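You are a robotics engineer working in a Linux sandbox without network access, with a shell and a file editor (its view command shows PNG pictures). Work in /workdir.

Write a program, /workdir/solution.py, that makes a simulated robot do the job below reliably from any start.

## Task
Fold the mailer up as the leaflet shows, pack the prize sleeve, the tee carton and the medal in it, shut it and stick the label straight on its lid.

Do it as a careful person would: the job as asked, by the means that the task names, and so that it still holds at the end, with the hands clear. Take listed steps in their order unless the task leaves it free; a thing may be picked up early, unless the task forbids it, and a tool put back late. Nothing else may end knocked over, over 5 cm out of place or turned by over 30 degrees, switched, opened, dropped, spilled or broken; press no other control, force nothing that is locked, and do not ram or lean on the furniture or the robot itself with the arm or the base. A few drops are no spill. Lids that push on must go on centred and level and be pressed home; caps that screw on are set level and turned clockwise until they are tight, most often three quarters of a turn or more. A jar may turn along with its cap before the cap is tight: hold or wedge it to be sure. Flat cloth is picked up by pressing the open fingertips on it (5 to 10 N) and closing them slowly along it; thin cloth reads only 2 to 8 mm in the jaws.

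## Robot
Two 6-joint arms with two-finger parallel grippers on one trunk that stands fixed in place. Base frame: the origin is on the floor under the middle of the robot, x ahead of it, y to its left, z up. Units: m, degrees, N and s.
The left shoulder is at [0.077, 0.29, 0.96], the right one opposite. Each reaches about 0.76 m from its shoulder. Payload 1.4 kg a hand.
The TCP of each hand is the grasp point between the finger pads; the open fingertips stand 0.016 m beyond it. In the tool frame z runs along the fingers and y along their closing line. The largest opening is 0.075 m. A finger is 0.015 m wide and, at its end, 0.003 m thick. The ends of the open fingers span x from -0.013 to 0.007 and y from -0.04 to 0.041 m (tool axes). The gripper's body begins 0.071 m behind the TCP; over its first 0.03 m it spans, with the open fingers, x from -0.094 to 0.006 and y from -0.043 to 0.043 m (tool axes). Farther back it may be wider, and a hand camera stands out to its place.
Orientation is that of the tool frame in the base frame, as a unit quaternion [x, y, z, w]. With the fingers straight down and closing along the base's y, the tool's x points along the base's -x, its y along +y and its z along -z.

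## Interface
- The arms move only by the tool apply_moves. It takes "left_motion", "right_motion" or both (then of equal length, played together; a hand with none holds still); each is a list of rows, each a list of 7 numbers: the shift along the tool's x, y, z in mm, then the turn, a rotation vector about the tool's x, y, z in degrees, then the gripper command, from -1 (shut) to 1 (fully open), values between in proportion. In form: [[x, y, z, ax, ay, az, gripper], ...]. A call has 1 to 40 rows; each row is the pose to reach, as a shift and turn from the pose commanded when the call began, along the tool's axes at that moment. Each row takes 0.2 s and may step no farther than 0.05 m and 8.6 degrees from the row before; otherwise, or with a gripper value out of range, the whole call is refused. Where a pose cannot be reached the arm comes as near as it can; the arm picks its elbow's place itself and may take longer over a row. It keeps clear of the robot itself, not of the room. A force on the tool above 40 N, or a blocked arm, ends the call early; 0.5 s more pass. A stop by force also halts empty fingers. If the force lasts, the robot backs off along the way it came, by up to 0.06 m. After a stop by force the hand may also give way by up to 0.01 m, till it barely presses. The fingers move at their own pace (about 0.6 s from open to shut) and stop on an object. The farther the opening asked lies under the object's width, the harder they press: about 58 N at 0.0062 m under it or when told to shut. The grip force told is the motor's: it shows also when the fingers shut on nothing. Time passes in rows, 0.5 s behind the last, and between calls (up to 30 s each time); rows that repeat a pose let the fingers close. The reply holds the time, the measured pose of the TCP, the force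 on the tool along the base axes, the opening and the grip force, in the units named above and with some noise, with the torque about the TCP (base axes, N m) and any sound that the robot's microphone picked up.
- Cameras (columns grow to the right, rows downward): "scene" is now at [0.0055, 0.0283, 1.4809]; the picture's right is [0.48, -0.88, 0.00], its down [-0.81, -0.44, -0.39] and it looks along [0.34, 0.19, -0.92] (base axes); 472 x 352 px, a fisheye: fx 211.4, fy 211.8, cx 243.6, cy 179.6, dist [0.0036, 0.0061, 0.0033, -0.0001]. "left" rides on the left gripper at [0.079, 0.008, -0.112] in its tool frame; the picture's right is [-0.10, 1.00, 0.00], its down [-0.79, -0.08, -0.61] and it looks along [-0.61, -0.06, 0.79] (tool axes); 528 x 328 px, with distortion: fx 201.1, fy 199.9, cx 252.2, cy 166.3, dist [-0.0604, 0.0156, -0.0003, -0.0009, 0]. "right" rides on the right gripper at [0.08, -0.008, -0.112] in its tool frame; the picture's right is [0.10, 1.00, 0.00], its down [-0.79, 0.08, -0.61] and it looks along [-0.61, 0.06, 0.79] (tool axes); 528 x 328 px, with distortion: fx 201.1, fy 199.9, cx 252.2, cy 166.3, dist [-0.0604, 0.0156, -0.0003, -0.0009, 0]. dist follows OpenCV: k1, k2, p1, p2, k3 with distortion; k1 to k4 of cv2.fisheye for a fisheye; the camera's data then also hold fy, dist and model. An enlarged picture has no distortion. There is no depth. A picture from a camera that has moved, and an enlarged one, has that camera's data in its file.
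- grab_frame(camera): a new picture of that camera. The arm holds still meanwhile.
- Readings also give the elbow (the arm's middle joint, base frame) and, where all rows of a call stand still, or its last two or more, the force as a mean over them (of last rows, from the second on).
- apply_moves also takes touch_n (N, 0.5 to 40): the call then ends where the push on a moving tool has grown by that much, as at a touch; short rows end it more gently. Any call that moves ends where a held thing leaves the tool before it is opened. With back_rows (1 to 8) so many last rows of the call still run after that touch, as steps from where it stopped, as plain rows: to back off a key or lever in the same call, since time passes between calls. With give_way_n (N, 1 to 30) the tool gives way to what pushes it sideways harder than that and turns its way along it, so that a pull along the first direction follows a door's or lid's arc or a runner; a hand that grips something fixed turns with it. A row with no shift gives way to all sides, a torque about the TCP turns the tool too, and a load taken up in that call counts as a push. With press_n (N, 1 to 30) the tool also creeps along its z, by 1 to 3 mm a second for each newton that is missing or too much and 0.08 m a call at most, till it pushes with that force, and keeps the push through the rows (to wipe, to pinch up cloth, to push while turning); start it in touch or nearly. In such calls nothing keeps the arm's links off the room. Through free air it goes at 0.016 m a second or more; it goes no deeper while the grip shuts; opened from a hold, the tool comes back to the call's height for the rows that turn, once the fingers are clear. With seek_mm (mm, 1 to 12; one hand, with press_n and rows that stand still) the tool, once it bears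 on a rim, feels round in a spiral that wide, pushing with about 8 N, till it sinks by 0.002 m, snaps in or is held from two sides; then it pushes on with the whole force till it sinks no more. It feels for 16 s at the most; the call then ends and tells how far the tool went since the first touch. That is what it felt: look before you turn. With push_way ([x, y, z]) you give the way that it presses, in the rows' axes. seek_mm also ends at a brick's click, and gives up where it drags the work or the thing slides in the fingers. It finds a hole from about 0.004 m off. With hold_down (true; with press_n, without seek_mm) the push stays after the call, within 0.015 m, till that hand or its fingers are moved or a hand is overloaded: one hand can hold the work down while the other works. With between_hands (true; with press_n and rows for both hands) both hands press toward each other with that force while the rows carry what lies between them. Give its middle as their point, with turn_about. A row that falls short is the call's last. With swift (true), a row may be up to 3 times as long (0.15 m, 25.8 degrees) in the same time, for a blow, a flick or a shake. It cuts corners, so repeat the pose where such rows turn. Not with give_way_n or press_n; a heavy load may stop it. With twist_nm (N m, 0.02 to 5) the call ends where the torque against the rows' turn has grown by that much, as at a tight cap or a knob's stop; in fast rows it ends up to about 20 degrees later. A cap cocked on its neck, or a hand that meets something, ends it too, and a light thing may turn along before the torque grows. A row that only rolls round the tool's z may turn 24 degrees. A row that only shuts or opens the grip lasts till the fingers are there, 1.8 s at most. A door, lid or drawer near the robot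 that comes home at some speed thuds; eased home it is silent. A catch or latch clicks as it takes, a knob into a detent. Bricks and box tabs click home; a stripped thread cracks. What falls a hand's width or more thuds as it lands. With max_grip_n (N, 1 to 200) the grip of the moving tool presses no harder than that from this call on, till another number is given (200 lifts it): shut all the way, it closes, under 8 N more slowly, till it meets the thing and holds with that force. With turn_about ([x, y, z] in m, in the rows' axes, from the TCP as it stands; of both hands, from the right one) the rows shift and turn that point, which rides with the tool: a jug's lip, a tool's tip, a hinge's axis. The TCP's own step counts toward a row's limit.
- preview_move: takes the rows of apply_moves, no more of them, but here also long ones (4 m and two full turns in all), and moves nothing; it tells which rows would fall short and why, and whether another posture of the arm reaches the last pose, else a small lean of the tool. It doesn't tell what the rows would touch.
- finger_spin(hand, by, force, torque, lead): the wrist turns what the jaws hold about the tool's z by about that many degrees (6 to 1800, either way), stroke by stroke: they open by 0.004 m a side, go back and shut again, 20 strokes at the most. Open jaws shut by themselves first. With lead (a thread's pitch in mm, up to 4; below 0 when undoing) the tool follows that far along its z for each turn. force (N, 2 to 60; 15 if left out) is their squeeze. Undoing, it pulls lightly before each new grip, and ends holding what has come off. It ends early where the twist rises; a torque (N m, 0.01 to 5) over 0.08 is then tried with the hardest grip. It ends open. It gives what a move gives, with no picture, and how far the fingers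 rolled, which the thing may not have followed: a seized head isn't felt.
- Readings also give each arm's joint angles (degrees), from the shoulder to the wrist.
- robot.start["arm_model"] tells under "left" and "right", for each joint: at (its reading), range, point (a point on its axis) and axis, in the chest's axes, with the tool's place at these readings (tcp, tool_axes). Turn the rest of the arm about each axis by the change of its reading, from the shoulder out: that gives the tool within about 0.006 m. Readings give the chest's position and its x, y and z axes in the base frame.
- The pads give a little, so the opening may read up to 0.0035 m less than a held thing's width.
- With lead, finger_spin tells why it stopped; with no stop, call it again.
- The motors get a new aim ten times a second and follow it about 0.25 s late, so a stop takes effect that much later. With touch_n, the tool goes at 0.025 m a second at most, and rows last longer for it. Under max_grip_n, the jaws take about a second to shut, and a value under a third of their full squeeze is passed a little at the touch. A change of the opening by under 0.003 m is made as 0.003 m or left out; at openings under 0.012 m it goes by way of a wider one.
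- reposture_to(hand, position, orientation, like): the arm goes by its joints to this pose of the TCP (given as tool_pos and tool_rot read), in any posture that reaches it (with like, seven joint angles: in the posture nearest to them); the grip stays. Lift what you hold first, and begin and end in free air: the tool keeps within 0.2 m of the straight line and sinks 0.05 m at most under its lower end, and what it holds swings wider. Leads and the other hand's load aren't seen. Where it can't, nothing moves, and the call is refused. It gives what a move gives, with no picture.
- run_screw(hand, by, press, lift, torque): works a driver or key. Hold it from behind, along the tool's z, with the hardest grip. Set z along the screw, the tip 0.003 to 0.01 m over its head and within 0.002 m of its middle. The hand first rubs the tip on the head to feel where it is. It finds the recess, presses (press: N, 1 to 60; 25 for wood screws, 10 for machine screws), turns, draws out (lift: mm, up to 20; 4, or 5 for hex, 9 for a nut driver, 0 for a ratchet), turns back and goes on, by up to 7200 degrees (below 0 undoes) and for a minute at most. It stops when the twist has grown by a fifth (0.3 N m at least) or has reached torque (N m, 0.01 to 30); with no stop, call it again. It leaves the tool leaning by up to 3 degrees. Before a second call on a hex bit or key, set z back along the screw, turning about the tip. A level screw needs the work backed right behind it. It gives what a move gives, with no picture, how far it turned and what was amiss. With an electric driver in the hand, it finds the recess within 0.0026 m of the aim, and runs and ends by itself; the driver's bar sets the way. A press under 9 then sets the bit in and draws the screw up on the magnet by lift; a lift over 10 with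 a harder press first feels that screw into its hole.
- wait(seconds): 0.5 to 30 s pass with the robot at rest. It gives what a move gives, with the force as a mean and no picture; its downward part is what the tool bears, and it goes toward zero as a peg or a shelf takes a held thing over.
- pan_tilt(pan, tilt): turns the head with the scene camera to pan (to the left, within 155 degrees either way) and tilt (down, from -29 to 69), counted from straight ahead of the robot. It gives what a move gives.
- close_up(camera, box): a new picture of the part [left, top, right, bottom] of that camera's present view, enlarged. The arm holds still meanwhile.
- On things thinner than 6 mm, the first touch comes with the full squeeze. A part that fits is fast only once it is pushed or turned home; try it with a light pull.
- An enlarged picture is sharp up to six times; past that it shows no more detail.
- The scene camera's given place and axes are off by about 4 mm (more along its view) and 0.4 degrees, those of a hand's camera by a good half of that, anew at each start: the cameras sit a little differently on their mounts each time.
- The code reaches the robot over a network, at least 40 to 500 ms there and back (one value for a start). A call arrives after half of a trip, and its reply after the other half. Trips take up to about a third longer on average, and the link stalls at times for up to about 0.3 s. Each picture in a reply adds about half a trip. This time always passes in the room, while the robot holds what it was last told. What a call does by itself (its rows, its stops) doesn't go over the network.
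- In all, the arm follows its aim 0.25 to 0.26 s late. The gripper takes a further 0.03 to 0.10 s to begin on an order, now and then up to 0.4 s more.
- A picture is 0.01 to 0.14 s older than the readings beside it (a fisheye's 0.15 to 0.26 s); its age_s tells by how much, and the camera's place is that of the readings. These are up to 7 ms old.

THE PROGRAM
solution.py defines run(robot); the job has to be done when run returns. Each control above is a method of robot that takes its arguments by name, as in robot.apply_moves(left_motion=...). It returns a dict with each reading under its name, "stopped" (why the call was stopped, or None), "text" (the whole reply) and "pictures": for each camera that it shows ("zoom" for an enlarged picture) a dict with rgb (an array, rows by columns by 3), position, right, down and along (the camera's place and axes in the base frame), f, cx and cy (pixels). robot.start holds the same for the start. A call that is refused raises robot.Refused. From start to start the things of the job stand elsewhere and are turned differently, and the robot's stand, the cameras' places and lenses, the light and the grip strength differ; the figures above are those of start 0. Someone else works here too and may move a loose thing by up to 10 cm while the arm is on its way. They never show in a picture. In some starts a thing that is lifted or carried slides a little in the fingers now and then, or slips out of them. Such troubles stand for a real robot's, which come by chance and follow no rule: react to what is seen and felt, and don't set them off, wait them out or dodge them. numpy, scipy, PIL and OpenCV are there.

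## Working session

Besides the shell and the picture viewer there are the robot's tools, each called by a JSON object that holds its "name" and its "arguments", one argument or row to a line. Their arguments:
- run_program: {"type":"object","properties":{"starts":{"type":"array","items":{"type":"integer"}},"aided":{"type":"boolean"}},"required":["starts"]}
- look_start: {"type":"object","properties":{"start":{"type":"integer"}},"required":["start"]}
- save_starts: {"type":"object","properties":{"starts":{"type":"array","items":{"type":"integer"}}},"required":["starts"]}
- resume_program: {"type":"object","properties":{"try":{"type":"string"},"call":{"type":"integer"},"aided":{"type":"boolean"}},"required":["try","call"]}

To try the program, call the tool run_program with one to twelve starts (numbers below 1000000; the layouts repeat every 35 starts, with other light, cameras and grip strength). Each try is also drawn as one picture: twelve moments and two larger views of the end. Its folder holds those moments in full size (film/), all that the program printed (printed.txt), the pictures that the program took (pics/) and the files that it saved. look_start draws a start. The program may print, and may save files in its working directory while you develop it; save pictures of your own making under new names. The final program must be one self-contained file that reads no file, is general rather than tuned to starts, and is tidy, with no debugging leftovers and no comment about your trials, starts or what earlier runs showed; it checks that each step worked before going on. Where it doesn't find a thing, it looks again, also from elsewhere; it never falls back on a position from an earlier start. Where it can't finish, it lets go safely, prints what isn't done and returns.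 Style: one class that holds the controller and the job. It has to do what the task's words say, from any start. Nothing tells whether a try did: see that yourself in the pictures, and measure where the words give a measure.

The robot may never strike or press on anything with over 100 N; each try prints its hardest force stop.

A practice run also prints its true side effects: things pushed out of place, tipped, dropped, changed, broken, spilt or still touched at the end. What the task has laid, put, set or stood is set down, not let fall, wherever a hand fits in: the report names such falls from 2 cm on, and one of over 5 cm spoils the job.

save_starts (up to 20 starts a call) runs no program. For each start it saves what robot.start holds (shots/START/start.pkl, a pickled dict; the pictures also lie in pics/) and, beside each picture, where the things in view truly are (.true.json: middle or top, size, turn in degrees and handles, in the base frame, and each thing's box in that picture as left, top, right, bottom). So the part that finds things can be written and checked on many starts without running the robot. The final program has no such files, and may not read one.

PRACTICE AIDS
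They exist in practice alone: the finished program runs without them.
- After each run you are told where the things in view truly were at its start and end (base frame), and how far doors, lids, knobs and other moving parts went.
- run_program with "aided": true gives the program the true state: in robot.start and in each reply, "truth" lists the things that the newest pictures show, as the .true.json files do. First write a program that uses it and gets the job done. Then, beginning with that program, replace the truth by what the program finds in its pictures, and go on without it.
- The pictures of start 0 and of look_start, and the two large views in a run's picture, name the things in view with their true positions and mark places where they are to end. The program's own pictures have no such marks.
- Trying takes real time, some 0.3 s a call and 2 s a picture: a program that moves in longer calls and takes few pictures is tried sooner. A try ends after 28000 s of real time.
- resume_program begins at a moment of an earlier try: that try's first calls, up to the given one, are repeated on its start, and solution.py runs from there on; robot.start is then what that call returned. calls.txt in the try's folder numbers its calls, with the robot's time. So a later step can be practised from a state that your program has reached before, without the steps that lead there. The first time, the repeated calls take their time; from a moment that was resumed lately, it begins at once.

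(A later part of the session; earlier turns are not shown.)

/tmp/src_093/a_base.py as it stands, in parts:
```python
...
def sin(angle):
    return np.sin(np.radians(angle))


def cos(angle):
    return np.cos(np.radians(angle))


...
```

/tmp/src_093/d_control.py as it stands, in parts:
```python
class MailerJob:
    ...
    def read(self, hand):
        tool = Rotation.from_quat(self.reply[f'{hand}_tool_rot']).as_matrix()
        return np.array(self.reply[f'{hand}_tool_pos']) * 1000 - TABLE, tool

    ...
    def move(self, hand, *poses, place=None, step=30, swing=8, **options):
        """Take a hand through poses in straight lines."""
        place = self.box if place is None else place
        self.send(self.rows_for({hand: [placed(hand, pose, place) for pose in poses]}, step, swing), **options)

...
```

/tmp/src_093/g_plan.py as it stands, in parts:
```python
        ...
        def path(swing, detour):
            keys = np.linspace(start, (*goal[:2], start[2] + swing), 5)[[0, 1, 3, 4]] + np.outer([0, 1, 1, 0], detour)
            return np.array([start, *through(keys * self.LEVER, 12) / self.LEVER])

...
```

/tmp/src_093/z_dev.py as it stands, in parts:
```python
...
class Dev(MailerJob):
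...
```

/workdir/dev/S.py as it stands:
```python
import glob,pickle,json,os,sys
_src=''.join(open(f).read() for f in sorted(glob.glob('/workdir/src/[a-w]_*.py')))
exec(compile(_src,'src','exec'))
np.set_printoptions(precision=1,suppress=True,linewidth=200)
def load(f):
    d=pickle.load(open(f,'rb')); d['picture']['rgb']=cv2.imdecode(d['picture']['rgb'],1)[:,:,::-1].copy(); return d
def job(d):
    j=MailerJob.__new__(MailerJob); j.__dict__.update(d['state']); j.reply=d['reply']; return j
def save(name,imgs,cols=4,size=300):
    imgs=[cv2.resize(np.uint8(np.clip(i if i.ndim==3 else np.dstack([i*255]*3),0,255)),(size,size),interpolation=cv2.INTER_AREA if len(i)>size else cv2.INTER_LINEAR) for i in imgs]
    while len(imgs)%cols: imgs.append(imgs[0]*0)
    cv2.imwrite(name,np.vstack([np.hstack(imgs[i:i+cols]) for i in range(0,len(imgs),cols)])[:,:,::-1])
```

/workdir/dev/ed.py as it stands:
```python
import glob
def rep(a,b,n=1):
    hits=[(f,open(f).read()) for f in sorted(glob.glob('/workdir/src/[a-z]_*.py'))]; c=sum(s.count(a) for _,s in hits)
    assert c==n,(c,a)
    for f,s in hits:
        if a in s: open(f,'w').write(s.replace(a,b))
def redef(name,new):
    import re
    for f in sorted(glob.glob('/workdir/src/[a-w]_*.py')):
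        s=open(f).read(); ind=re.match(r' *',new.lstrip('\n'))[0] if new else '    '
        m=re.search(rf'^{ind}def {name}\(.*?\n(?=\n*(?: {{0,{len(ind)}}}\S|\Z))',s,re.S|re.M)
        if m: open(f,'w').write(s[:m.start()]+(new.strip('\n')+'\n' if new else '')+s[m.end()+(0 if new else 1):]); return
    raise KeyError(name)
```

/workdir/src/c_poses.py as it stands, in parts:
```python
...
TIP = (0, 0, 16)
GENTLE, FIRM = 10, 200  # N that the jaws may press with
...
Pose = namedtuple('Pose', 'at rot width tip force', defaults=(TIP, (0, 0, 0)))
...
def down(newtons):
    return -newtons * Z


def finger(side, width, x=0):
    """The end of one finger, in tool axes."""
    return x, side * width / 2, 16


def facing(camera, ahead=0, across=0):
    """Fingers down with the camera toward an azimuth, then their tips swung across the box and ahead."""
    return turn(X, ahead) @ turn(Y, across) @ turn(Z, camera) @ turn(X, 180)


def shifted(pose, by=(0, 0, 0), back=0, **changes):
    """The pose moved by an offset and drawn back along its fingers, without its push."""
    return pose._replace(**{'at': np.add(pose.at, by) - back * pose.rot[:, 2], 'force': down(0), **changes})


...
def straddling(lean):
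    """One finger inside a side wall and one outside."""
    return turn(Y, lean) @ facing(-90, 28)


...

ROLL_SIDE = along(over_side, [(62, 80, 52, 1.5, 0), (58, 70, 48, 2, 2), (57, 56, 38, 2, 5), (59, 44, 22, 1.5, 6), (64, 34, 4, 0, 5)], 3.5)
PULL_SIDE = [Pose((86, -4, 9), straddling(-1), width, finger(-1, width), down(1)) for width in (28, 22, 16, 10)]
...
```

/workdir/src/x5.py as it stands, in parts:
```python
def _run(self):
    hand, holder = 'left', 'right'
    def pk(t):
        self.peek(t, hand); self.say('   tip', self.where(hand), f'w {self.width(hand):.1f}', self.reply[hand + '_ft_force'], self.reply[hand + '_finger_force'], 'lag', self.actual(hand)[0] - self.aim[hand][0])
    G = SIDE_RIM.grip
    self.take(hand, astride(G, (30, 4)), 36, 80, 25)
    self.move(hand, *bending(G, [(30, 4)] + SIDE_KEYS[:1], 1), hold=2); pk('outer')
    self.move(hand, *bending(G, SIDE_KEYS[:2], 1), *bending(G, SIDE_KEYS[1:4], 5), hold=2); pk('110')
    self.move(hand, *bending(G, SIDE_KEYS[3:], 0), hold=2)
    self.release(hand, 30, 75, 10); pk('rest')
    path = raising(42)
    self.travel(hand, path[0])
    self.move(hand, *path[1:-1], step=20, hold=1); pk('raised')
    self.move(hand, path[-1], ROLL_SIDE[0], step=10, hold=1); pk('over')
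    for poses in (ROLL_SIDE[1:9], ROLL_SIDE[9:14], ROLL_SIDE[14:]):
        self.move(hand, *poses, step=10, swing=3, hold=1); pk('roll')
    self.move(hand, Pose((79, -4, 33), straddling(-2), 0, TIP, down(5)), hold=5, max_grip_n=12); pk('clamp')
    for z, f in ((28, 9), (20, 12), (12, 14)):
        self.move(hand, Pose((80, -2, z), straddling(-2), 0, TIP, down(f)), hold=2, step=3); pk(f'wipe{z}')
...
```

```bash
cd /workdir && dev/pk 094
```

```text
369 peek outer off [-0.9 2. -0.7] tilt 1 Lo=90 Lt=9 | tip [ 82. -22.7 62.1] w 2.1 [-2.8, 1.6, 3.5] 59.6 lag [2.1 0.9 3.1]
372 peek 110 off [-0.9 2. -0.7] tilt 0 Lo=12 Lt=93 Li=12 | tip [135.9 -24.2 16.5] w 2.4 [-1.0, 0.4, 9.6] 60.0 lag [ 1.2 -3.1 6.8]
377 peek rest off [-1.9 1. -0.7] tilt 0 | tip [ 469.9 -167.2 220.8] w 74.9 [0.5, 1.4, -0.7] 0.1 lag [-0.9 2. 0.8]
381 peek raised off [-1.9 -0. 0.3] tilt 0 Lo=84 Lt=49 Li=11 | tip [98.5 -5. 36.3] w 31.1 [-0.9, 0.5, 0.2] 0.1 lag [-1. 1.3 -1.6]
384 peek over off [-4.9 -2. 2.3] tilt 0 Lo=84 Lt=53 Li=14 | tip [74.2 -3.7 64.5] w 39.2 [-0.1, 1.1, -0.6] 0.1 lag [ 0.3 0.3 -0.3]
387 peek roll off [-5.9 -2. 3.3] tilt 0 Lo=83 Lt=82 Li=35 | tip [70.6 -7.1 43.5] w 36.7 [0.0, 0.8, 2.8] 1.2 lag [-2.9 -1.1 -1.2]
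390 peek roll off [-4.9 -2. 2.3] tilt 0 Lo=87 Lt=80 Li=66 | tip [70.3 -8.6 33.8] w 29.0 [0.4, -1.4, 2.5] 1.2 lag [-4.1 -2.5 -4.7]
393 peek roll off [-4.9 -1. 2.3] tilt 0 Lo=89 Lt=95 Li=67 | tip [ 72.5 -12. 26.4] w 21.0 [0.1, -0.7, 1.5] 2.0 lag [-7.3 -3. -6.6]
396 peek clamp off [-3.9 -1. 1.3] tilt 0 Lo=89 Lt=93 Li=69 | tip [ 71.9 -11.3 27.1] w 20.3 [0.2, -0.7, 2.1] 10.9 lag [-6.1 -7.2 -5.6]
399 peek wipe28 off [-3.9 -1. 1.3] tilt 0 Lo=89 Lt=92 Li=70 | tip [ 73.5 -10.6 25.7] w 20.3 [-0.7, -0.3, 9.4] 10.4 lag [-7.4 -6.7 -2. ]
402 peek wipe20 off [-3.9 -1. 1.3] tilt 0 Lo=90 Lt=91 Li=71 | tip [ 73. -10.8 23.8] w 20.3 [-3.6, -1.3, 15.2] 11.0 lag [-7.6 -7.2 4.1]
405 peek wipe12 off [-3.9 -1. 1.3] tilt 0 Lo=90 Lt=89 Li=74 | tip [ 72.5 -10.7 20.8] w 21.0 [-4.3, -0.6, 22.2] 14.5 lag [-7.5 -7.7 9. ]
```

```bash
cd /workdir && cat > /tmp/e.py <<'EOF'
exec(open('/workdir/dev/ed.py').read())
rep("(59, 44, 22, 1.5, 6), (64, 34, 4, 0, 5)], 3.5)", "(58, 44, 22, 1.5, 5), (57, 30, 8, 1, 3.5), (53, 10, -1, 0.5, 2)], 3.5)")
s=open('/workdir/src/x5.py').read()
a=s.index("    self.move(hand, *path[1:-1]")
s=s[:a].replace("; pk('outer')","").replace("; pk('110')","").replace("; pk('rest')","")+'''    self.move(hand, *path[1:], step=20)
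    self.move(hand, *ROLL_SIDE, step=10, swing=3, hold=1); pk('roll')
    self.move(hand, *PULL_SIDE, hold=2, max_grip_n=45); pk('pull')
    self.move(hand, Pose((80, -2, 9), straddling(-1), 0), hold=5, max_grip_n=20); pk('clamp')
    for lean, f in ((4, 10), (8, 10), (12, 12), (16, 14)):
        self.move(hand, Pose((75.5, -2, 9), straddling(-lean), 0, finger(1, (9 + 38 * sin(lean)) / cos(lean)), (1, 0, -f)), hold=2, swing=2); pk(f'lean{lean}')
Dev.run = _run
'''
open('/workdir/src/x5.py','w').write(s)
EOF
python3 /tmp/e.py; dev/mk from=084_61:362 x=x5.py
```

```text
(no output)
```

{"name": "resume_program", "arguments": {
  "try": "084_start61",
  "call": 362,
  "aided": true
}}

```text
start 61: the program ran to its end; ended at 900 s after 33 calls; force stops 0; side effects: pz box is still touched; pz box right back ear is still touched; pz box left side is still touched; pz box left inner is still touched; pz box lid is still touched; picture: runs/095_start61/film.png
truly, at the start (base frame, m): mailer middle [0.493, 0.099, 0.741], turned 55.0 degrees; prize sleeve middle [0.476, 0.328, 0.761], turned -128.0 degrees; mailer inside top [0.489, 0.102, 0.743], turned 55.0 degrees; tee carton middle [0.322, 0.353, 0.749], turned -156.0 degrees; medal middle [0.46, -0.233, 0.749], turned 72.0 degrees; label middle [0.595, -0.072, 0.804], turned -79.0 degrees; mailer lid middle [0.367, 0.188, 0.741], turned to -0.0 degrees (shut 90.0, open 0.0); mailer right lid wing middle [0.421, 0.264, 0.741], turned to 0.0 degrees (shut 90.0, open 0.0); mailer tuck flap middle [0.309, 0.23, 0.741], turned to -0.0 degrees (shut 90.0, open 0.0); mailer left inner wall middle [0.391, -0.043, 0.741], turned to -0.0 degrees (shut 90.0, open 0.0); mailer left wall top middle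 [0.409, -0.018, 0.741], turned to -0.0 degrees (shut 90.0, open 0.0); mailer back wall middle [0.429, 0.144, 0.741], turned to -0.0 degrees (shut 90.0, open 0.0); mailer right back ear middle [0.489, 0.226, 0.741], turned to 0.0 degrees (shut 90.0, open 0.0); mailer left outer wall middle [0.428, 0.008, 0.741], turned to -0.0 degrees (shut 90.0, open 0.0); mailer left lid wing middle [0.314, 0.113, 0.741], turned to 0.0 degrees (shut 90.0, open 0.0); mailer left back ear middle [0.372, 0.061, 0.741], turned to 0.0 degrees (shut 90.0, open 0.0)
truly, at the end (base frame, m): mailer middle [0.436, -0.001, 0.742], turned -84.0 degrees; prize sleeve middle [0.562, 0.462, 0.761], turned -150.0 degrees; mailer inside top [0.44, 0.0, 0.743], turned -84.0 degrees; tee carton middle [0.341, 0.483, 0.749], turned -151.0 degrees; medal middle [0.452, -0.337, 0.749], turned 60.0 degrees; label middle [0.595, -0.072, 0.804], turned -79.0 degrees; mailer left outer wall middle [0.428, 0.082, 0.77], turned to 90.5 degrees (shut 90.0, open 0.0); mailer left inner wall middle [0.429, 0.076, 0.773], turned to 106.5 degrees (shut 90.0, open 0.0); mailer left front ear middle [0.4, 0.076, 0.77], turned to 90.0 degrees (shut 90.0, open 0.0); mailer right back ear middle [0.472, -0.08, 0.768], turned to 81.8 degrees (shut 90.0, open 0.0); mailer left wall top middle [0.429, 0.078, 0.8], turned to 73.7 degrees (shut 90.0, open 0.0); mailer right front ear middle [0.415, -0.085, 0.77], turned to 84.9 degrees (shut 90.0, open 0.0); mailer right outer wall middle [0.447, -0.112, 0.742], turned to 0.9 degrees (shut 90.0, open 0.0); mailer right lid wing middle [0.499, -0.088, 0.846], turned to 0.7 degrees (shut 90.0, open 0.0); mailer right wall top middle [0.45, -0.144, 0.742], turned to -0.1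 degrees (shut 90.0, open 0.0); mailer front wall middle [0.386, -0.005, 0.77], turned to 87.0 degrees (shut 90.0, open 0.0)
truly, parts that move: mailer lid turns from 90 (shut) to 0 (open) degrees: -0 at the start, -1 to -0 on the way, -1 at the end; mailer right lid wing turns from 90 (shut) to 0 (open) degrees: 0 at the start, 0 to 0.7 on the way, 0.7 at the end; mailer tuck flap turns from 90 (shut) to 0 (open) degrees: -0 at the start, -0 to -0 on the way, 0 at the end; mailer left inner wall turns from 90 (shut) to 0 (open) degrees: -0 at the start, -0 to 110 on the way, 106.5 at the end; mailer left wall top turns from 90 (shut) to 0 (open) degrees: -0 at the start, -0 to 96.7 on the way, 73.7 at the end; mailer back wall turns from 90 (shut) to 0 (open) degrees: -0 at the start, -0 to 89.4 on the way, 89.4 at the end; mailer right back ear turns from 90 (shut) to 0 (open) degrees: 0 at the start, 0 to 83.3 on the way, 81.8 at the end; mailer left outer wall turns from 90 (shut) to 0 (open) degrees: -0 at the start, -0 to 90.5 on the way, 90.5 at the end
```

```bash
cd /workdir && dev/pk 095
```

```text
376 peek roll off [-2.9 -1. 0.3] tilt 0 Lo=89 Lt=97 Li=61 | tip [66.1 -7.6 7.1] w 32.5 [-0.2, -0.3, 1.2] 0.0 lag [-3. -3.5 -3. ] | ! move stopped in row 6 (left hand): the held thing left the tool; the commanded pose is now the measured 
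380 peek pull off [-0.9 -1. 0.3] tilt 0 Lo=90 Lt=70 Li=110 | tip [77.8 -4.3 7. ] w 9.1 [-1.4, -0.2, 0.6] 6.3 lag [ 0.1 -3. -1.8]
383 peek clamp off [-0.9 -1. -0.7] tilt 0 Lo=90 Lt=70 Li=110 | tip [77.8 -2.9 7.9] w 8.8 [0.2, -0.6, 0.2] 37.0 lag [-0.7 -2.1 -1. ]
386 peek lean4 off [ 0.1 -0. -0.7] tilt 0 Lo=90 Lt=71 Li=109 | tip [78. -5.9 4.6] w 8.8 [-0.7, 1.4, 7.9] 38.3 lag [-3.3 -3.3 -4.6]
389 peek lean8 off [ 0.1 -1. -0.7] tilt 0 Lo=90 Lt=73 Li=107 | tip [77.9 -6.4 5.3] w 10.1 [-2.5, 3.6, 9.3] 22.0 lag [-3.5 -4.5 -4.4]
392 peek lean12 off [ 0.1 -1. -0.7] tilt 0 Lo=90 Lt=74 Li=106 | tip [78.9 -6.6 5.8] w 13.3 [-2.6, 2.0, 8.6] 18.4 lag [-3.5 -4.8 -4.6]
395 peek lean16 off [-0.9 -2. 0.3] tilt 0 Lo=90 Lt=74 Li=106 | tip [79.6 -7.9 5. ] w 16.8 [-3.0, 4.2, 13.5] 24.1 lag [-4.6 -5.4 -6.2]
```

```bash
cd /workdir && cat > /tmp/e.py <<'EOF'
s=open('/workdir/src/x5.py').read()
a=s.index("    self.move(hand, *ROLL_SIDE")
s=s[:a]+'''    self.move(hand, *ROLL_SIDE[:-1], step=10, swing=3, hold=1)
    self.move(hand, *[Pose((86, -2, 14), straddling(-1), width, finger(-1, width)) for width in (28, 22, 16, 10)], Pose((80, -2, 14), straddling(-1), 0), hold=4, max_grip_n=18); pk('pull')
    self.move(hand, Pose((80, -2, 14), straddling(-1), 0), hold=8, max_grip_n=4); pk('light')
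    for lean, f, g in ((4, 3, 4), (8, 6, 12), (12, 8, 20), (16, 8, 20)):
        self.move(hand, Pose((75.5, -2, 14), straddling(-lean), 0, finger(1, (9 + 38 * sin(lean)) / cos(lean)), (1, 0, -f)), hold=3, swing=2, max_grip_n=g); pk(f'lean{lean}')
    wall = Pose((80, -2, 14), straddling(-1), 50)
    self.move(hand, shifted(wall, 3 * Z, rot=straddling(-12)), shifted(wall, 5 * Z), shifted(wall, 70 * Z), shifted(wall, 70 * Z, width=0), hold=3, max_grip_n=FIRM); pk('free')
    for z, f in ((63, 0), (59, 8), (59, 16), (59, 22)):
        self.move(hand, Pose((77.5, -4, z), facing(-50, 28), 0, TIP, down(f)), hold=2, step=6); pk(f'press{f}')
Dev.run = _run
'''
open('/workdir/src/x5.py','w').write(s)
EOF
python3 /tmp/e.py; dev/mk from=084_61:362 x=x5.py
```

```text
(no output)
```

{"name": "resume_program", "arguments": {
  "try": "084_start61",
  "call": 362,
  "aided": true
}}

```text
start 61: the program ran to its end; ended at 914 s after 46 calls; force stops 0; side effects: pz box right back ear is still touched; pz box left side is still touched; pz box left roll is still touched; picture: runs/096_start61/film.png
truly, at the start (base frame, m): mailer middle [0.493, 0.099, 0.741], turned 55.0 degrees; prize sleeve middle [0.476, 0.328, 0.761], turned -128.0 degrees; mailer inside top [0.489, 0.102, 0.743], turned 55.0 degrees; tee carton middle [0.322, 0.353, 0.749], turned -156.0 degrees; medal middle [0.46, -0.233, 0.749], turned 72.0 degrees; label middle [0.595, -0.072, 0.804], turned -79.0 degrees; mailer lid middle [0.367, 0.188, 0.741], turned to -0.0 degrees (shut 90.0, open 0.0); mailer right lid wing middle [0.421, 0.264, 0.741], turned to 0.0 degrees (shut 90.0, open 0.0); mailer tuck flap middle [0.309, 0.23, 0.741], turned to -0.0 degrees (shut 90.0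, open 0.0); mailer left inner wall middle [0.391, -0.043, 0.741], turned to -0.0 degrees (shut 90.0, open 0.0); mailer left wall top middle [0.409, -0.018, 0.741], turned to -0.0 degrees (shut 90.0, open 0.0); mailer back wall middle [0.429, 0.144, 0.741], turned to -0.0 degrees (shut 90.0, open 0.0); mailer right back ear middle [0.489, 0.226, 0.741], turned to 0.0 degrees (shut 90.0, open 0.0); mailer left outer wall middle [0.428, 0.008, 0.741], turned to -0.0 degrees (shut 90.0, open 0.0); mailer left lid wing middle [0.314, 0.113, 0.741], turned to 0.0 degrees (shut 90.0, open 0.0); mailer left back ear middle [0.372, 0.061, 0.741], turned to 0.0 degrees (shut 90.0, open 0.0)
truly, at the end (base frame, m): mailer middle [0.436, 0.0, 0.741], turned -85.0 degrees; prize sleeve middle [0.562, 0.462, 0.761], turned -150.0 degrees; mailer inside top [0.44, 0.0, 0.743], turned -85.0 degrees; medal middle [0.452, -0.337, 0.749], turned 60.0 degrees; label middle [0.595, -0.072, 0.804], turned -79.0 degrees; mailer left wall top middle [0.429, 0.08, 0.799], turned to 81.5 degrees (shut 90.0, open 0.0); mailer right back ear middle [0.471, -0.081, 0.768], turned to 80.6 degrees (shut 90.0, open 0.0); mailer right front ear middle [0.415, -0.084, 0.769], turned to 84.9 degrees (shut 90.0, open 0.0); mailer left inner wall middle [0.43, 0.076, 0.772], turned to 97.7 degrees (shut 90.0, open 0.0); mailer left outer wall middle [0.429, 0.083, 0.77], turned to 89.6 degrees (shut 90.0, open 0.0); mailer left front ear middle [0.401, 0.077, 0.769], turned to 89.4 degrees (shut 90.0, open 0.0); mailer right outer wall middle [0.446, -0.112, 0.742], turned to 0.9 degrees (shut 90.0, open 0.0); mailer right lid wing middle [0.493, -0.088, 0.846], turned to 0.7 degrees (shut 90.0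, open 0.0); mailer left lid wing middle [0.478, 0.096, 0.846], turned to -2.9 degrees (shut 90.0, open 0.0); mailer right wall top middle [0.449, -0.144, 0.742], turned to -0.1 degrees (shut 90.0, open 0.0); mailer back wall middle [0.485, 0.004, 0.77], turned to 90.7 degrees (shut 90.0, open 0.0)
truly, parts that move: mailer lid turns from 90 (shut) to 0 (open) degrees: -0 at the start, -1 to -0 on the way, -1 at the end; mailer right lid wing turns from 90 (shut) to 0 (open) degrees: 0 at the start, 0 to 0.7 on the way, 0.7 at the end; mailer tuck flap turns from 90 (shut) to 0 (open) degrees: -0 at the start, -0 to -0 on the way, 0 at the end; mailer left inner wall turns from 90 (shut) to 0 (open) degrees: -0 at the start, -0 to 110.9 on the way, 97.7 at the end; mailer left wall top turns from 90 (shut) to 0 (open) degrees: -0 at the start, -0 to 98.2 on the way, 81.5 at the end; mailer back wall turns from 90 (shut) to 0 (open) degrees: -0 at the start, -0 to 90.7 on the way, 90.7 at the end; mailer right back ear turns from 90 (shut) to 0 (open) degrees: 0 at the start, 0 to 84.7 on the way, 80.6 at the end; mailer left outer wall turns from 90 (shut) to 0 (open) degrees: -0 at the start, -0 to 90.5 on the way, 89.6 at the end
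```

```bash
cd /workdir && dev/pk 096
```

```text
 | ! move stopped in row 18 (left hand): the held thing left the tool; the commanded pose is now the measured
378 peek pull off [-0.9 -1. 0.3] tilt 0 Lo=90 Lt=69 Li=111 | tip [77.1 -3.9 11.2] w 8.8 [1.7, -0.8, 0.0] 15.6 lag [-1.6 -2.9 -2.8]
381 peek light off [-0.9 -1. 0.3] tilt 0 Lo=90 Lt=70 Li=110 | tip [77.5 -3.6 11.3] w 9.1 [-0.1, 0.7, -0.6] 7.4 lag [-1.3 -2.5 -2.7]
384 peek lean4 off [-0.9 -1. -0.7] tilt 0 Lo=90 Lt=72 Li=108 | tip [77.7 -3.9 10.8] w 9.5 [-0.4, -1.0, 1.0] 7.0 lag [-1.4 -3.5 -3.5]
387 peek lean8 off [-0.9 -1. -0.7] tilt 0 Lo=90 Lt=75 Li=106 | tip [78.4 -5.9 10.1] w 10.9 [-1.1, 1.5, 3.6] 14.4 lag [-3.2 -4.2 -4.7] | ! move heard: click
390 peek lean12 off [-0.9 -1. -0.7] tilt 1 Lo=90 Lt=80 Li=100 | tip [79. -6.4 11.1] w 12.9 [-2.5, 2.8, 7.0] 23.2 lag [-3.6 -4.9 -4.4]
393 peek lean16 off [-0.9 -1. 0.3] tilt 1 Lo=90 Lt=82 Li=99 | tip [79.2 -7.1 12.2] w 15.7 [-1.8, 3.1, 7.0] 23.1 lag [-4. -5.9 -4.1]
396 peek free off [ 0.1 -1. -0.7] tilt 0 Lo=90 Lt=82 Li=98 | tip [80.9 -3.4 80.6] w 0.0 [-0.3, 0.4, -0.6] 46.5 lag [-1.4 0.6 -3.4]
399 peek press0 off [ 0.1 -1. -0.7] tilt 0 Lo=90 Lt=82 Li=98 | tip [79.4 -5.3 61.6] w 0.0 [-1.3, 1.0, 0.4] 46.6 lag [-1.4 1.6 -1.4]
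402 peek press8 off [ 0.1 -1. -0.7] tilt 0 Lo=90 Lt=82 Li=98 | tip [80.4 -7.6 57.9] w 0.0 [1.6, 0.6, 8.5] 45.8 lag [-3.7 2.4 -1. ]
405 peek press16 off [-0.9 -1. -0.7] tilt 0 Lo=90 Lt=82 Li=98 | tip [81.8 -9.6 55.2] w 0.0 [1.2, 0.7, 15.3] 45.9 lag [-5.7 3.5 -3.7]
408 peek press22 off [-0.9 -1. -0.7] tilt 0 Lo=90 Lt=82 Li=98 | tip [ 83.1 -12. 52.2] w 0.0 [1.0, 0.8, 21.8] 46.0 lag [-8.1 4.5 -6.6]
```

```bash
cd /workdir && cat dev/armfit.py | cut -c1-220; grep -h -E "other arm|would meet|leant" runs/084_*/log.txt runs/074_*/log.txt | sed -E 's/\[[0-9]+ [0-9]+s\] +! //; s/[0-9.]+ m/X/g; s/row [0-9]+/row/; s/[0-9.]+ deg/D/' | cut -c1-230 | sort | uniq -c | sort -rn | head -20; sed -n 2p runs/084_start38/calls.txt | cut -c1-200
```

```text
import sys; sys.path.insert(0,'/workdir/dev')
from S import *
from collections import Counter
from scipy.optimize import least_squares
D=[x for f in glob.glob('/workdir/data/arm/*.pkl') for x in pickle.load(open(f,'rb'))]
print([t for t in D[0][2].split('\n') if 'row' in t][:2]); B=[]; C=Counter()
for H,L,t in D:
    m=re.search(r'left.*?row (\d+): ([^;]*);',t)
    C[m and m[2][:40]]+=1
    if m and 'other arm' in m[2] and int(m[1])>3:
        i=int(m[1])-2; B.append((H,((L[i][0]+L[i-1][0])/2,L[i][1])))
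print(C,len(B))
PL=np.array([arm_points('left',*w) for h,w in B]); PR=np.array([arm_points('right',*h) for h,w in B]); d=norm(PL[:,:,None]-PR[:,None])
f=lambda g:(d-g[:,None]-g).min((1,2))
print('now',np.percentile(f(ARM_GUARD),[0,5,50,95,100]))
for g0 in ([25,55,80,55,55,70,73,73],[40]*8,[60]*8):
    r=least_squares(f,np.array(g0,float),loss='soft_l1',f_scale=3); print(r.x,np.percentile(f(r.x),[0,1,5,50,95,99,100]),Counter(divmod(int(a),8) for a in (d-r.x[:,None]-r.x).reshape(len(d),-1).argmin(1)).most_common(8))
def frames(hand,tcp,tool):
    q=inverse(hand,tcp,tool); _,_,p,ax=forward(hand,q); A=turn(Z,SIDE[hand]*q[0])
    U=A@turn(Y,q[1]); F=A@turn(Y,q[1]+q[2]-atan(60,245)); W=A@turn(Y,q[1:4].sum())
    return [(p[2],U),(p[3],F),(p[4],W),(p[4],tool)]
FL=[frames('left',*w) for h,w in B]; FR=[frames('right',*h) for h,w in B]
O=[np.array([[x[0] for x in f] for f in F]) for F in (FL,FR)]; R=[np.array([[x[1] for x in f] for f in F]) for F in (FL,FR)]
def model(link,x):
    x=x.reshape(-1,3); off=np.c_[x[:,0],0*x[:,0],x[:,1]]; P=[o[:,link]+np.einsum('nkij,kj->nki',r[:,link],off) for o,r in zip(O,R)]
    return norm(P[0][:,:,None]-P[1][:,None])-x[:,2,None]-x[:,2]
rs=np.random.default_rng(0); best=None
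link=np.array([0,0,1,1,1,2,3,3]); x0=np.array([[0,-100,55],[0,-30,70],[0,-200,60],[0,-120,50],[0,-50,55],[0,-40,55],[0,0,70],[0,70,60]],float)
for k in range(8):
    s=(x0+rs.normal(size=x0.shape)*(20,20,8)*(k>0)).ravel()
    r=least_squares(lambda x:np.r_[model(link,x).min((1,2)),(x-x0.ravel())/30],s,loss='soft_l1',f_scale=3,max_nfev=40)
    if best is None or r.cost<best.cost: best=r
M=model(link,best.x); print(np.c_[link,best.x.reshape(-1,3)].round().tolist()); print(np.percentile(M.min((1,2)),[0,1,5,50,95,99,100]),Counter(divmod(int(a),len(link)) for a in M.reshape(len(M),-1).argmin(1)).most_common
     20 let_go>release>draw_off left hand out of reach, approached as far as the arm can: row (row 4: the arm would meet the other arm; short by X and Drees)
     12 fold_front>lift>approach>travel left hand out of reach, approached as far as the arm can: row (row 1: the arm would meet the other arm; short by X and Drees)
      6 let_go>release>draw_off left hand out of reach, approached as far as the arm can: row (row 1: the arm would meet the other arm; short by X and Drees)
      5 let_go>release>draw_off right hand out of reach, approached as far as the arm can: row (row 1: the arm would meet the other arm; short by X and Drees)
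      5 fold_side>lift>pinch>move left hand out of reach, approached as far as the arm can: row (row 1: the arm would meet the robot's body; short by X and Drees)
      4 fold_front>lift>approach>travel left hand out of reach, approached as far as the arm can: row (row 24: the arm would meet the other arm; short by X and Drees)
      4 fold_front>lift>approach>travel left hand out of reach, approached as far as the arm can: row (row 20: the arm would meet the other arm; short by X and Drees)
      3 fold_side>lift>pinch>move left hand out of reach, approached as far as the arm can: row (row 8: the arm would meet the robot's body; short by X and Drees)
      3 fold_front>lift>approach>travel left hand out of reach, approached as far as the arm can: row (row 23: the arm would meet the other arm; short by X and Drees)
      3 fold_front>lift>approach>travel left hand out of reach, approached as far as the arm can: row (row 21: the arm would meet the other arm; short by X and Drees)
      2 fold_side>release>draw_off stopped in row (left hand): the arm was blocked (arm near the other arm); the commanded pose is now the measured one
      2 fold_side>lift>pinch>move left hand out of reach, approached as far as the arm can: row (row 9: the arm would meet the robot's body; short by X and Drees)
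      2 fold_front>lift>approach>travel>move left hand out of reach, approached as far as the arm can: row (row 1: the arm would meet the other arm; short by X and Drees)
      2 fold_front>lift>approach>travel left hand out of reach, approached as far as the arm can: row (row 16: the arm would meet the other arm; short by X and Drees)
      1 let_go>release>park>travel left hand out of reach, approached as far as the arm can: row (row 1: the arm would meet the other arm; short by X and Drees)
      1 fold_side>release>draw_off left hand out of reach, approached as far as the arm can: row (row 9: the arm would meet the other arm; short by X and Drees)
      1 fold_front>lift>move left hand out of reach, approached as far as the arm can: row (row 1: the arm would meet the other arm; short by X and Drees)
      1 fold_front>lift>approach>travel left hand out of reach, approached as far as the arm can: row (row 26: the arm would meet the other arm; short by X and Drees)
      1 fold_front>lift>approach>travel left hand out of reach, approached as far as the arm can: row (row 22: the arm would meet the other arm; short by X and Drees)
      1 fold_front>lift>approach>travel left hand out of reach, approached as far as the arm can: row (row 18: the arm would meet the other arm; short by X and Drees)
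2 6.5 s apply_moves
```

```bash
cd /workdir && wc -l src/* && cat src/c_poses.py
```

```text
   296 src/a_base.py
   176 src/b_vision.py
   203 src/c_poses.py
   234 src/d_control.py
    55 src/e_calib.py
    93 src/f_look.py
    98 src/g_plan.py
   173 src/h_hands.py
   342 src/i_steps.py
    22 src/x2.py
    17 src/x3.py
     3 src/x4.py
    23 src/x5.py
    89 src/z_dev.py
  1824 total
# ---------------------------------------------------------------- hand poses

TIP = (0, 0, 16)
GENTLE, FIRM = 10, 200  # N that the jaws may press with
# The tool's point `tip` lies `at` a spot and pushes there with `force`.
Pose = namedtuple('Pose', 'at rot width tip force', defaults=(TIP, (0, 0, 0)))
# Fingers astride a panel: where they end and which way they point in the flat blank, and the face of the tool's y.
Grip = namedtuple('Grip', 'panel point heading side')
# A panel's rim is pinched up off the table at one grip, with these forces, and then taken by another at these angles.
Rim = namedtuple('Rim', 'pinch press squeeze grip angles')
# A part of the work: the mailer's folds, each working hand's key poses, and the ways the other hand may hold it.
Station = namedtuple('Station', 'folds work holds', defaults=([],))


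def down(newtons):
    return -newtons * Z


def finger(side, width, x=0):
    """The end of one finger, in tool axes."""
    return x, side * width / 2, 16


def facing(camera, ahead=0, across=0):
    """Fingers down with the camera toward an azimuth, then their tips swung across the box and ahead."""
    return turn(X, ahead) @ turn(Y, across) @ turn(Z, camera) @ turn(X, 180)


def shifted(pose, by=(0, 0, 0), back=0, **changes):
    """The pose moved by an offset and drawn back along its fingers, without its push."""
    return pose._replace(**{'at': np.add(pose.at, by) - back * pose.rot[:, 2], 'force': down(0), **changes})


def placed(hand, pose, place):
    """TCP, tool axes, opening, pushing point (tool axes) and force in the world; place may be a stack."""
    place, flip = np.asarray(place, float), np.array([1, SIDE[hand], 1])
    axes = turn(Z, place[..., 2]) * (SIDE[hand], 1, 1)
    tool, tip = axes @ pose.rot * flip, pose.tip * flip
    return place * (1, 1, 0) + axes @ pose.at - tool @ tip, tool, pose.width, tip, axes @ pose.force


def along(pose_at, keys, step):
    """Poses of a family whose parameters go through the keys."""
    return [pose_at(*values) for values in [keys[0], *through(keys, step)]]


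def astride(grip, angles, push=0):
    rot, shift = folded(grip.panel, angles)
    ahead, across = turn(Z, grip.heading) @ X, grip.side * Z
    return Pose(rot @ (*grip.point, 0) + shift, rot @ np.transpose([np.cross(across, ahead), across, ahead]), 0, TIP, down(push))


def bending(grip, keys, push=0):
    """Poses that hold a panel while its fold angles go through the keys."""
    return [astride(grip, angles, push) for angles in through(keys, 6.5)]


def outward(rim):
    hinge = PANELS[rim.grip.panel][1]
    return hinge / norm(hinge)


def pinching(rim, tilt=0, width=75, push=0):
    """The inner finger on the panel and the outer one beyond its rim, the hand tilted about the inner one."""
    at = (*rim.pinch.point, 0) - 75 * outward(rim)
    return Pose(at, astride(rim.pinch, 88 + tilt).rot, width, finger(rim.pinch.side, width), down(push))


def scooping(rim, low=3):
    """Poses that set one finger on the table before a lifted rim, slip it under at that height, and lift the panel."""
    point, held = np.array([*rim.grip.point, 0]), shifted(astride(rim.grip, rim.angles), width=40)
    depth = ((*rim.pinch.point, 0) - point) @ outward(rim)
    keys = [(15, 45, 45, 0), (6, 12, 35, 0), (4, 3, 35, 1.5), (3, low + 1.5, 35, 0), (-9, low + 2, 35, 0), (-25, low + 7, 35, 0)]
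    return [Pose(point + (depth + out) * outward(rim) + up * Z, astride(rim.grip, angle).rot, 40, finger(-rim.grip.side, 40), down(push))
            for out, up, angle, push in keys] + [shifted(held, back=depth - 25), held]


def lifting(rim):
    return [pinching(rim), pinching(rim, 30), *scooping(rim)]


def straddling(lean):
    """One finger inside a side wall and one outside."""
    return turn(Y, lean) @ facing(-90, 28)


def behind_side(angle):
    """The upper finger behind the outer wall, just under its top."""
    rot, shift = folded('outer', angle)
    width, push = angle / 3, angle / 50 - 0.6
    return Pose(rot @ (132, -4, -5) + shift, straddling(54), width, finger(1, width), rot @ Z * push)


def raising(angle=45):
    """Poses that stand a side wall up from this angle."""
    path = along(behind_side, [[min(angle, 50) - 12], [90]], 6)
    return [shifted(path[0], (55, 0, 60)), shifted(path[0], (35, 0, 10)), *path, shifted(path[-1], 17 * Z)]


def over_side(x, z, lean, inward, push):
    """The outer finger keeps the wall upright while the inner one rolls the panel down into the box."""
    width = (86 - x) / cos(lean)
    return Pose((x, -4, z), straddling(lean), width, finger(1, width), (-inward, 0, -push))


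def on_flap(lid, flap, reach, ahead, width, flap_moment, lid_moment, push):
    """One finger on the flap's outer face, bending both creases by moments in N cm; the other behind the lid."""
    rot, shift = folded('flap', (90.8, lid, flap))
    lever = rot @ (0, reach, -1.4)
    at = rot @ PANELS['flap'][1] + shift + lever + 18 * X
    levers = np.cross(X, [lever, at - (0, 49, 58.7)])[:, 1:] / 10
    force = np.r_[0, np.linalg.solve(levers, (flap_moment, lid_moment))] + down(push)
    return Pose(at, facing(0, ahead, 40), width, finger(1, width, 7), force)


def tucking(lid, flap):
    """Poses that curl the flap under the lid from these angles on, and lower it behind the front wall."""
    keys = [(14, 62, 33, 8, 52, 6, 11, 0), (17, 88, 32, 0, 48, 11, 15, 0), (17, 97, 32, 0, 35, 12, 15, 0),
            (21, 125, 32, 0, 25, 10, 20, 0), (33, 135, 33, 10, 23, 6, 25, 0), (52, 135, 34, 26, 25, 0, 0, 4.5),
            (72, 128, 36, 42, 32, 0, 0, 5.5)]
    ahead = [key for key in keys if key[0] > lid - 25 and key[1] > min(flap + 5, 120)]
    return along(on_flap, [(lid, flap, 33, 15 + lid / 5, 56, 0, 0, 0)] + ahead, 4)


def on_lid(at, ahead, width, push):
    """The hind finger on top of the lid."""
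    return Pose(at, facing(0, ahead, 40), width, finger(-1, width, 7), down(push))


def on_prize(name, lean=30):
    return Pose((27 if name == 'sleeve' else 8) * Z, facing(-90, lean), 0)


def packing(name, hand):
    """Poses that take a prize from beside the box, in front of the wing, to its seat."""
    pose, (x, y, z) = on_prize(name), SEATS[name] * np.array([SIDE[hand], 1, 1])
    return [shifted(pose, by) for by in [(215, -25, 35), (150, -25, 76), (x, -25, 76), (x, y, 72), (x, y, z)]]


def on_label(tilt, across, y=-23, z=0):
    """The jaws on the label's free end, in the label's frame."""
    return Pose((0, y, SIZES['block'][2] + 1 + z), facing(0, tilt, across), 0)


ROBOT = (0, 0, -90)
PARKED = Pose((450, 225, 220), facing(-90), 75)
SEATS = {'sleeve': (-30, 8, CARD), 'tee carton': (26, 7, CARD), 'medal': (24, 7, CARD + 18)}
LABEL_SEAT = np.array([18, 6, 60])

FRONT_RIM = Rim(Grip('front', (35, -111), 105, -1), 20, 15, Grip('front', (-32, -81), 112, -1), 35)
EAR_RIM = Rim(Grip('back ear', (129, 72), 170, 1), 15, 9, Grip('back ear', (104, 74), 188, 1), 40)
SIDE_RIM = Rim(Grip('inner', (206, -22), 160, 1), 18, 13, Grip('top', (141, -25), 153, 1), (31, 4))
HANDLE = Grip('back ear', (110, 78.5), 218, 1)
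BACK_EAR = Grip('back ear', (113, 76), 215, 1)
FRONT_EAR = Grip('front ear', (109, -82), 83, 1)
WING = Grip('wing', (105, 159), 230, 1)
FLAP_END = Grip('flap', (25, 228.6), 225, 1)

BACK_WALL_KEYS = [(50, 65), (85, 25), (105, 0), (146, 0)]
SIDE_KEYS = [(92, 8), (45, 10), (16, 60), (8, 110), (44, 58)]
HOLD_FRONT = astride(Grip('front', (41, -85), 126, -1), 88)
HOLD_BACK = Grip('back ear', (108, 81), 226, 1)
HOLD_SIDE = Pose((80, -27, 42), facing(-90, 30), 0)
HOLD_FLAT = [[Pose((x, 0, 0), facing(*way), 0)] for x in (135, 165, 120)
             for way in [(0, 0, 30), (-45, 20, 25), (-90, 30, 15), (-90, 10, 10), (-60, 40, 15), (-75, 45, 5)]]
HOLD_TRAY = Pose((64, -25, 63), facing(-90, 0, 68), 0)
BESIDE_LID = Pose((120, -35, 45), facing(0, 0, 45), 75)
HOLD_LABEL = Pose((0, 22, 57), facing(0, 0, 40), 0, (7, 0, 16), down(7))

ROLL_SIDE = along(over_side, [(62, 80, 52, 1.5, 0), (58, 70, 48, 2, 2), (57, 56, 38, 2, 5), (58, 44, 22, 1.5, 5), (57, 30, 8, 1, 3.5), (53, 10, -1, 0.5, 2)], 3.5)
PULL_SIDE = [Pose((86, -4, 9), straddling(-1), width, finger(-1, width), down(1)) for width in (28, 22, 16, 10)]
LATCH_SIDE = [Pose((75.5, -4, 9), straddling(-lean), 0, finger(1, (9 + 38 * sin(lean)) / cos(lean)), (1, 0, -8))
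              for lean in range(4, 19, 2)]


def stations():
    def held(grip, *keys):
        return [astride(grip, angles) for angles in [keys[0], *through(keys, 42)]]

    walls = {'front': 88, 'back': 85}
    tray = dict(walls, **{f'{hand} {panel}': 90 for hand in HANDS for panel in chain('inner')})
    handle = lifting(EAR_RIM) + held(EAR_RIM.grip, 40, 110) + held(HANDLE, (0, 65), (35, 65))
    ears = held(BACK_EAR, (76, 2), (76, 138)) + held(FRONT_EAR, (86, 2), (86, 145))
    ears.append(shifted(ears[0], back=32))
    side = lifting(SIDE_RIM) + [shifted(pinching(SIDE_RIM), (0, -38, 6))]  # the last as its push bends the command
    side += held(SIDE_RIM.grip, *SIDE_KEYS) + raising()[1::5] + ROLL_SIDE[-1:]
    flap = held(FLAP_END, (88, 0, 0), (88, -7, 85)) + [shifted(astride(FLAP_END, (88, 0, 55)), back=75)]
    wing = held(WING, (88, 0, 0), (88, 0, 146)) + [shifted(astride(WING, (88, 0, angle)), 20 * Z, 32) for angle in (0, 90)]
    return {
        'front': Station({}, {'left': lifting(FRONT_RIM) + held(FRONT_RIM.grip, 35, 150)}, HOLD_FLAT),
        'ear': Station({'front': 88}, {'left': handle}, HOLD_FLAT),
        'back': Station({'front': 88, 'back': 40}, {'left': held(HANDLE, *BACK_WALL_KEYS, (83, 0))}),
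        **{f'{hand} ears': Station(walls, {hand: ears}, HOLD_FLAT) for hand in HANDS},
        **{f'{hand} side': Station(walls, {hand: side}, [[HOLD_FRONT, astride(HOLD_BACK, (85, 82))]]) for hand in HANDS},
        'packing': Station(tray, {hand: packing('sleeve', hand) + [HOLD_SIDE] for hand in HANDS}),
        **{f'{hand} wing': Station(tray, {hand: wing}, [[HOLD_TRAY]]) for hand in HANDS},
        'lid': Station(tray, {'left': [HOLD_LABEL], 'right': flap + tucking(0, 50)[::-8] + [HOLD_LABEL]}),
    }


STATIONS = stations()
```

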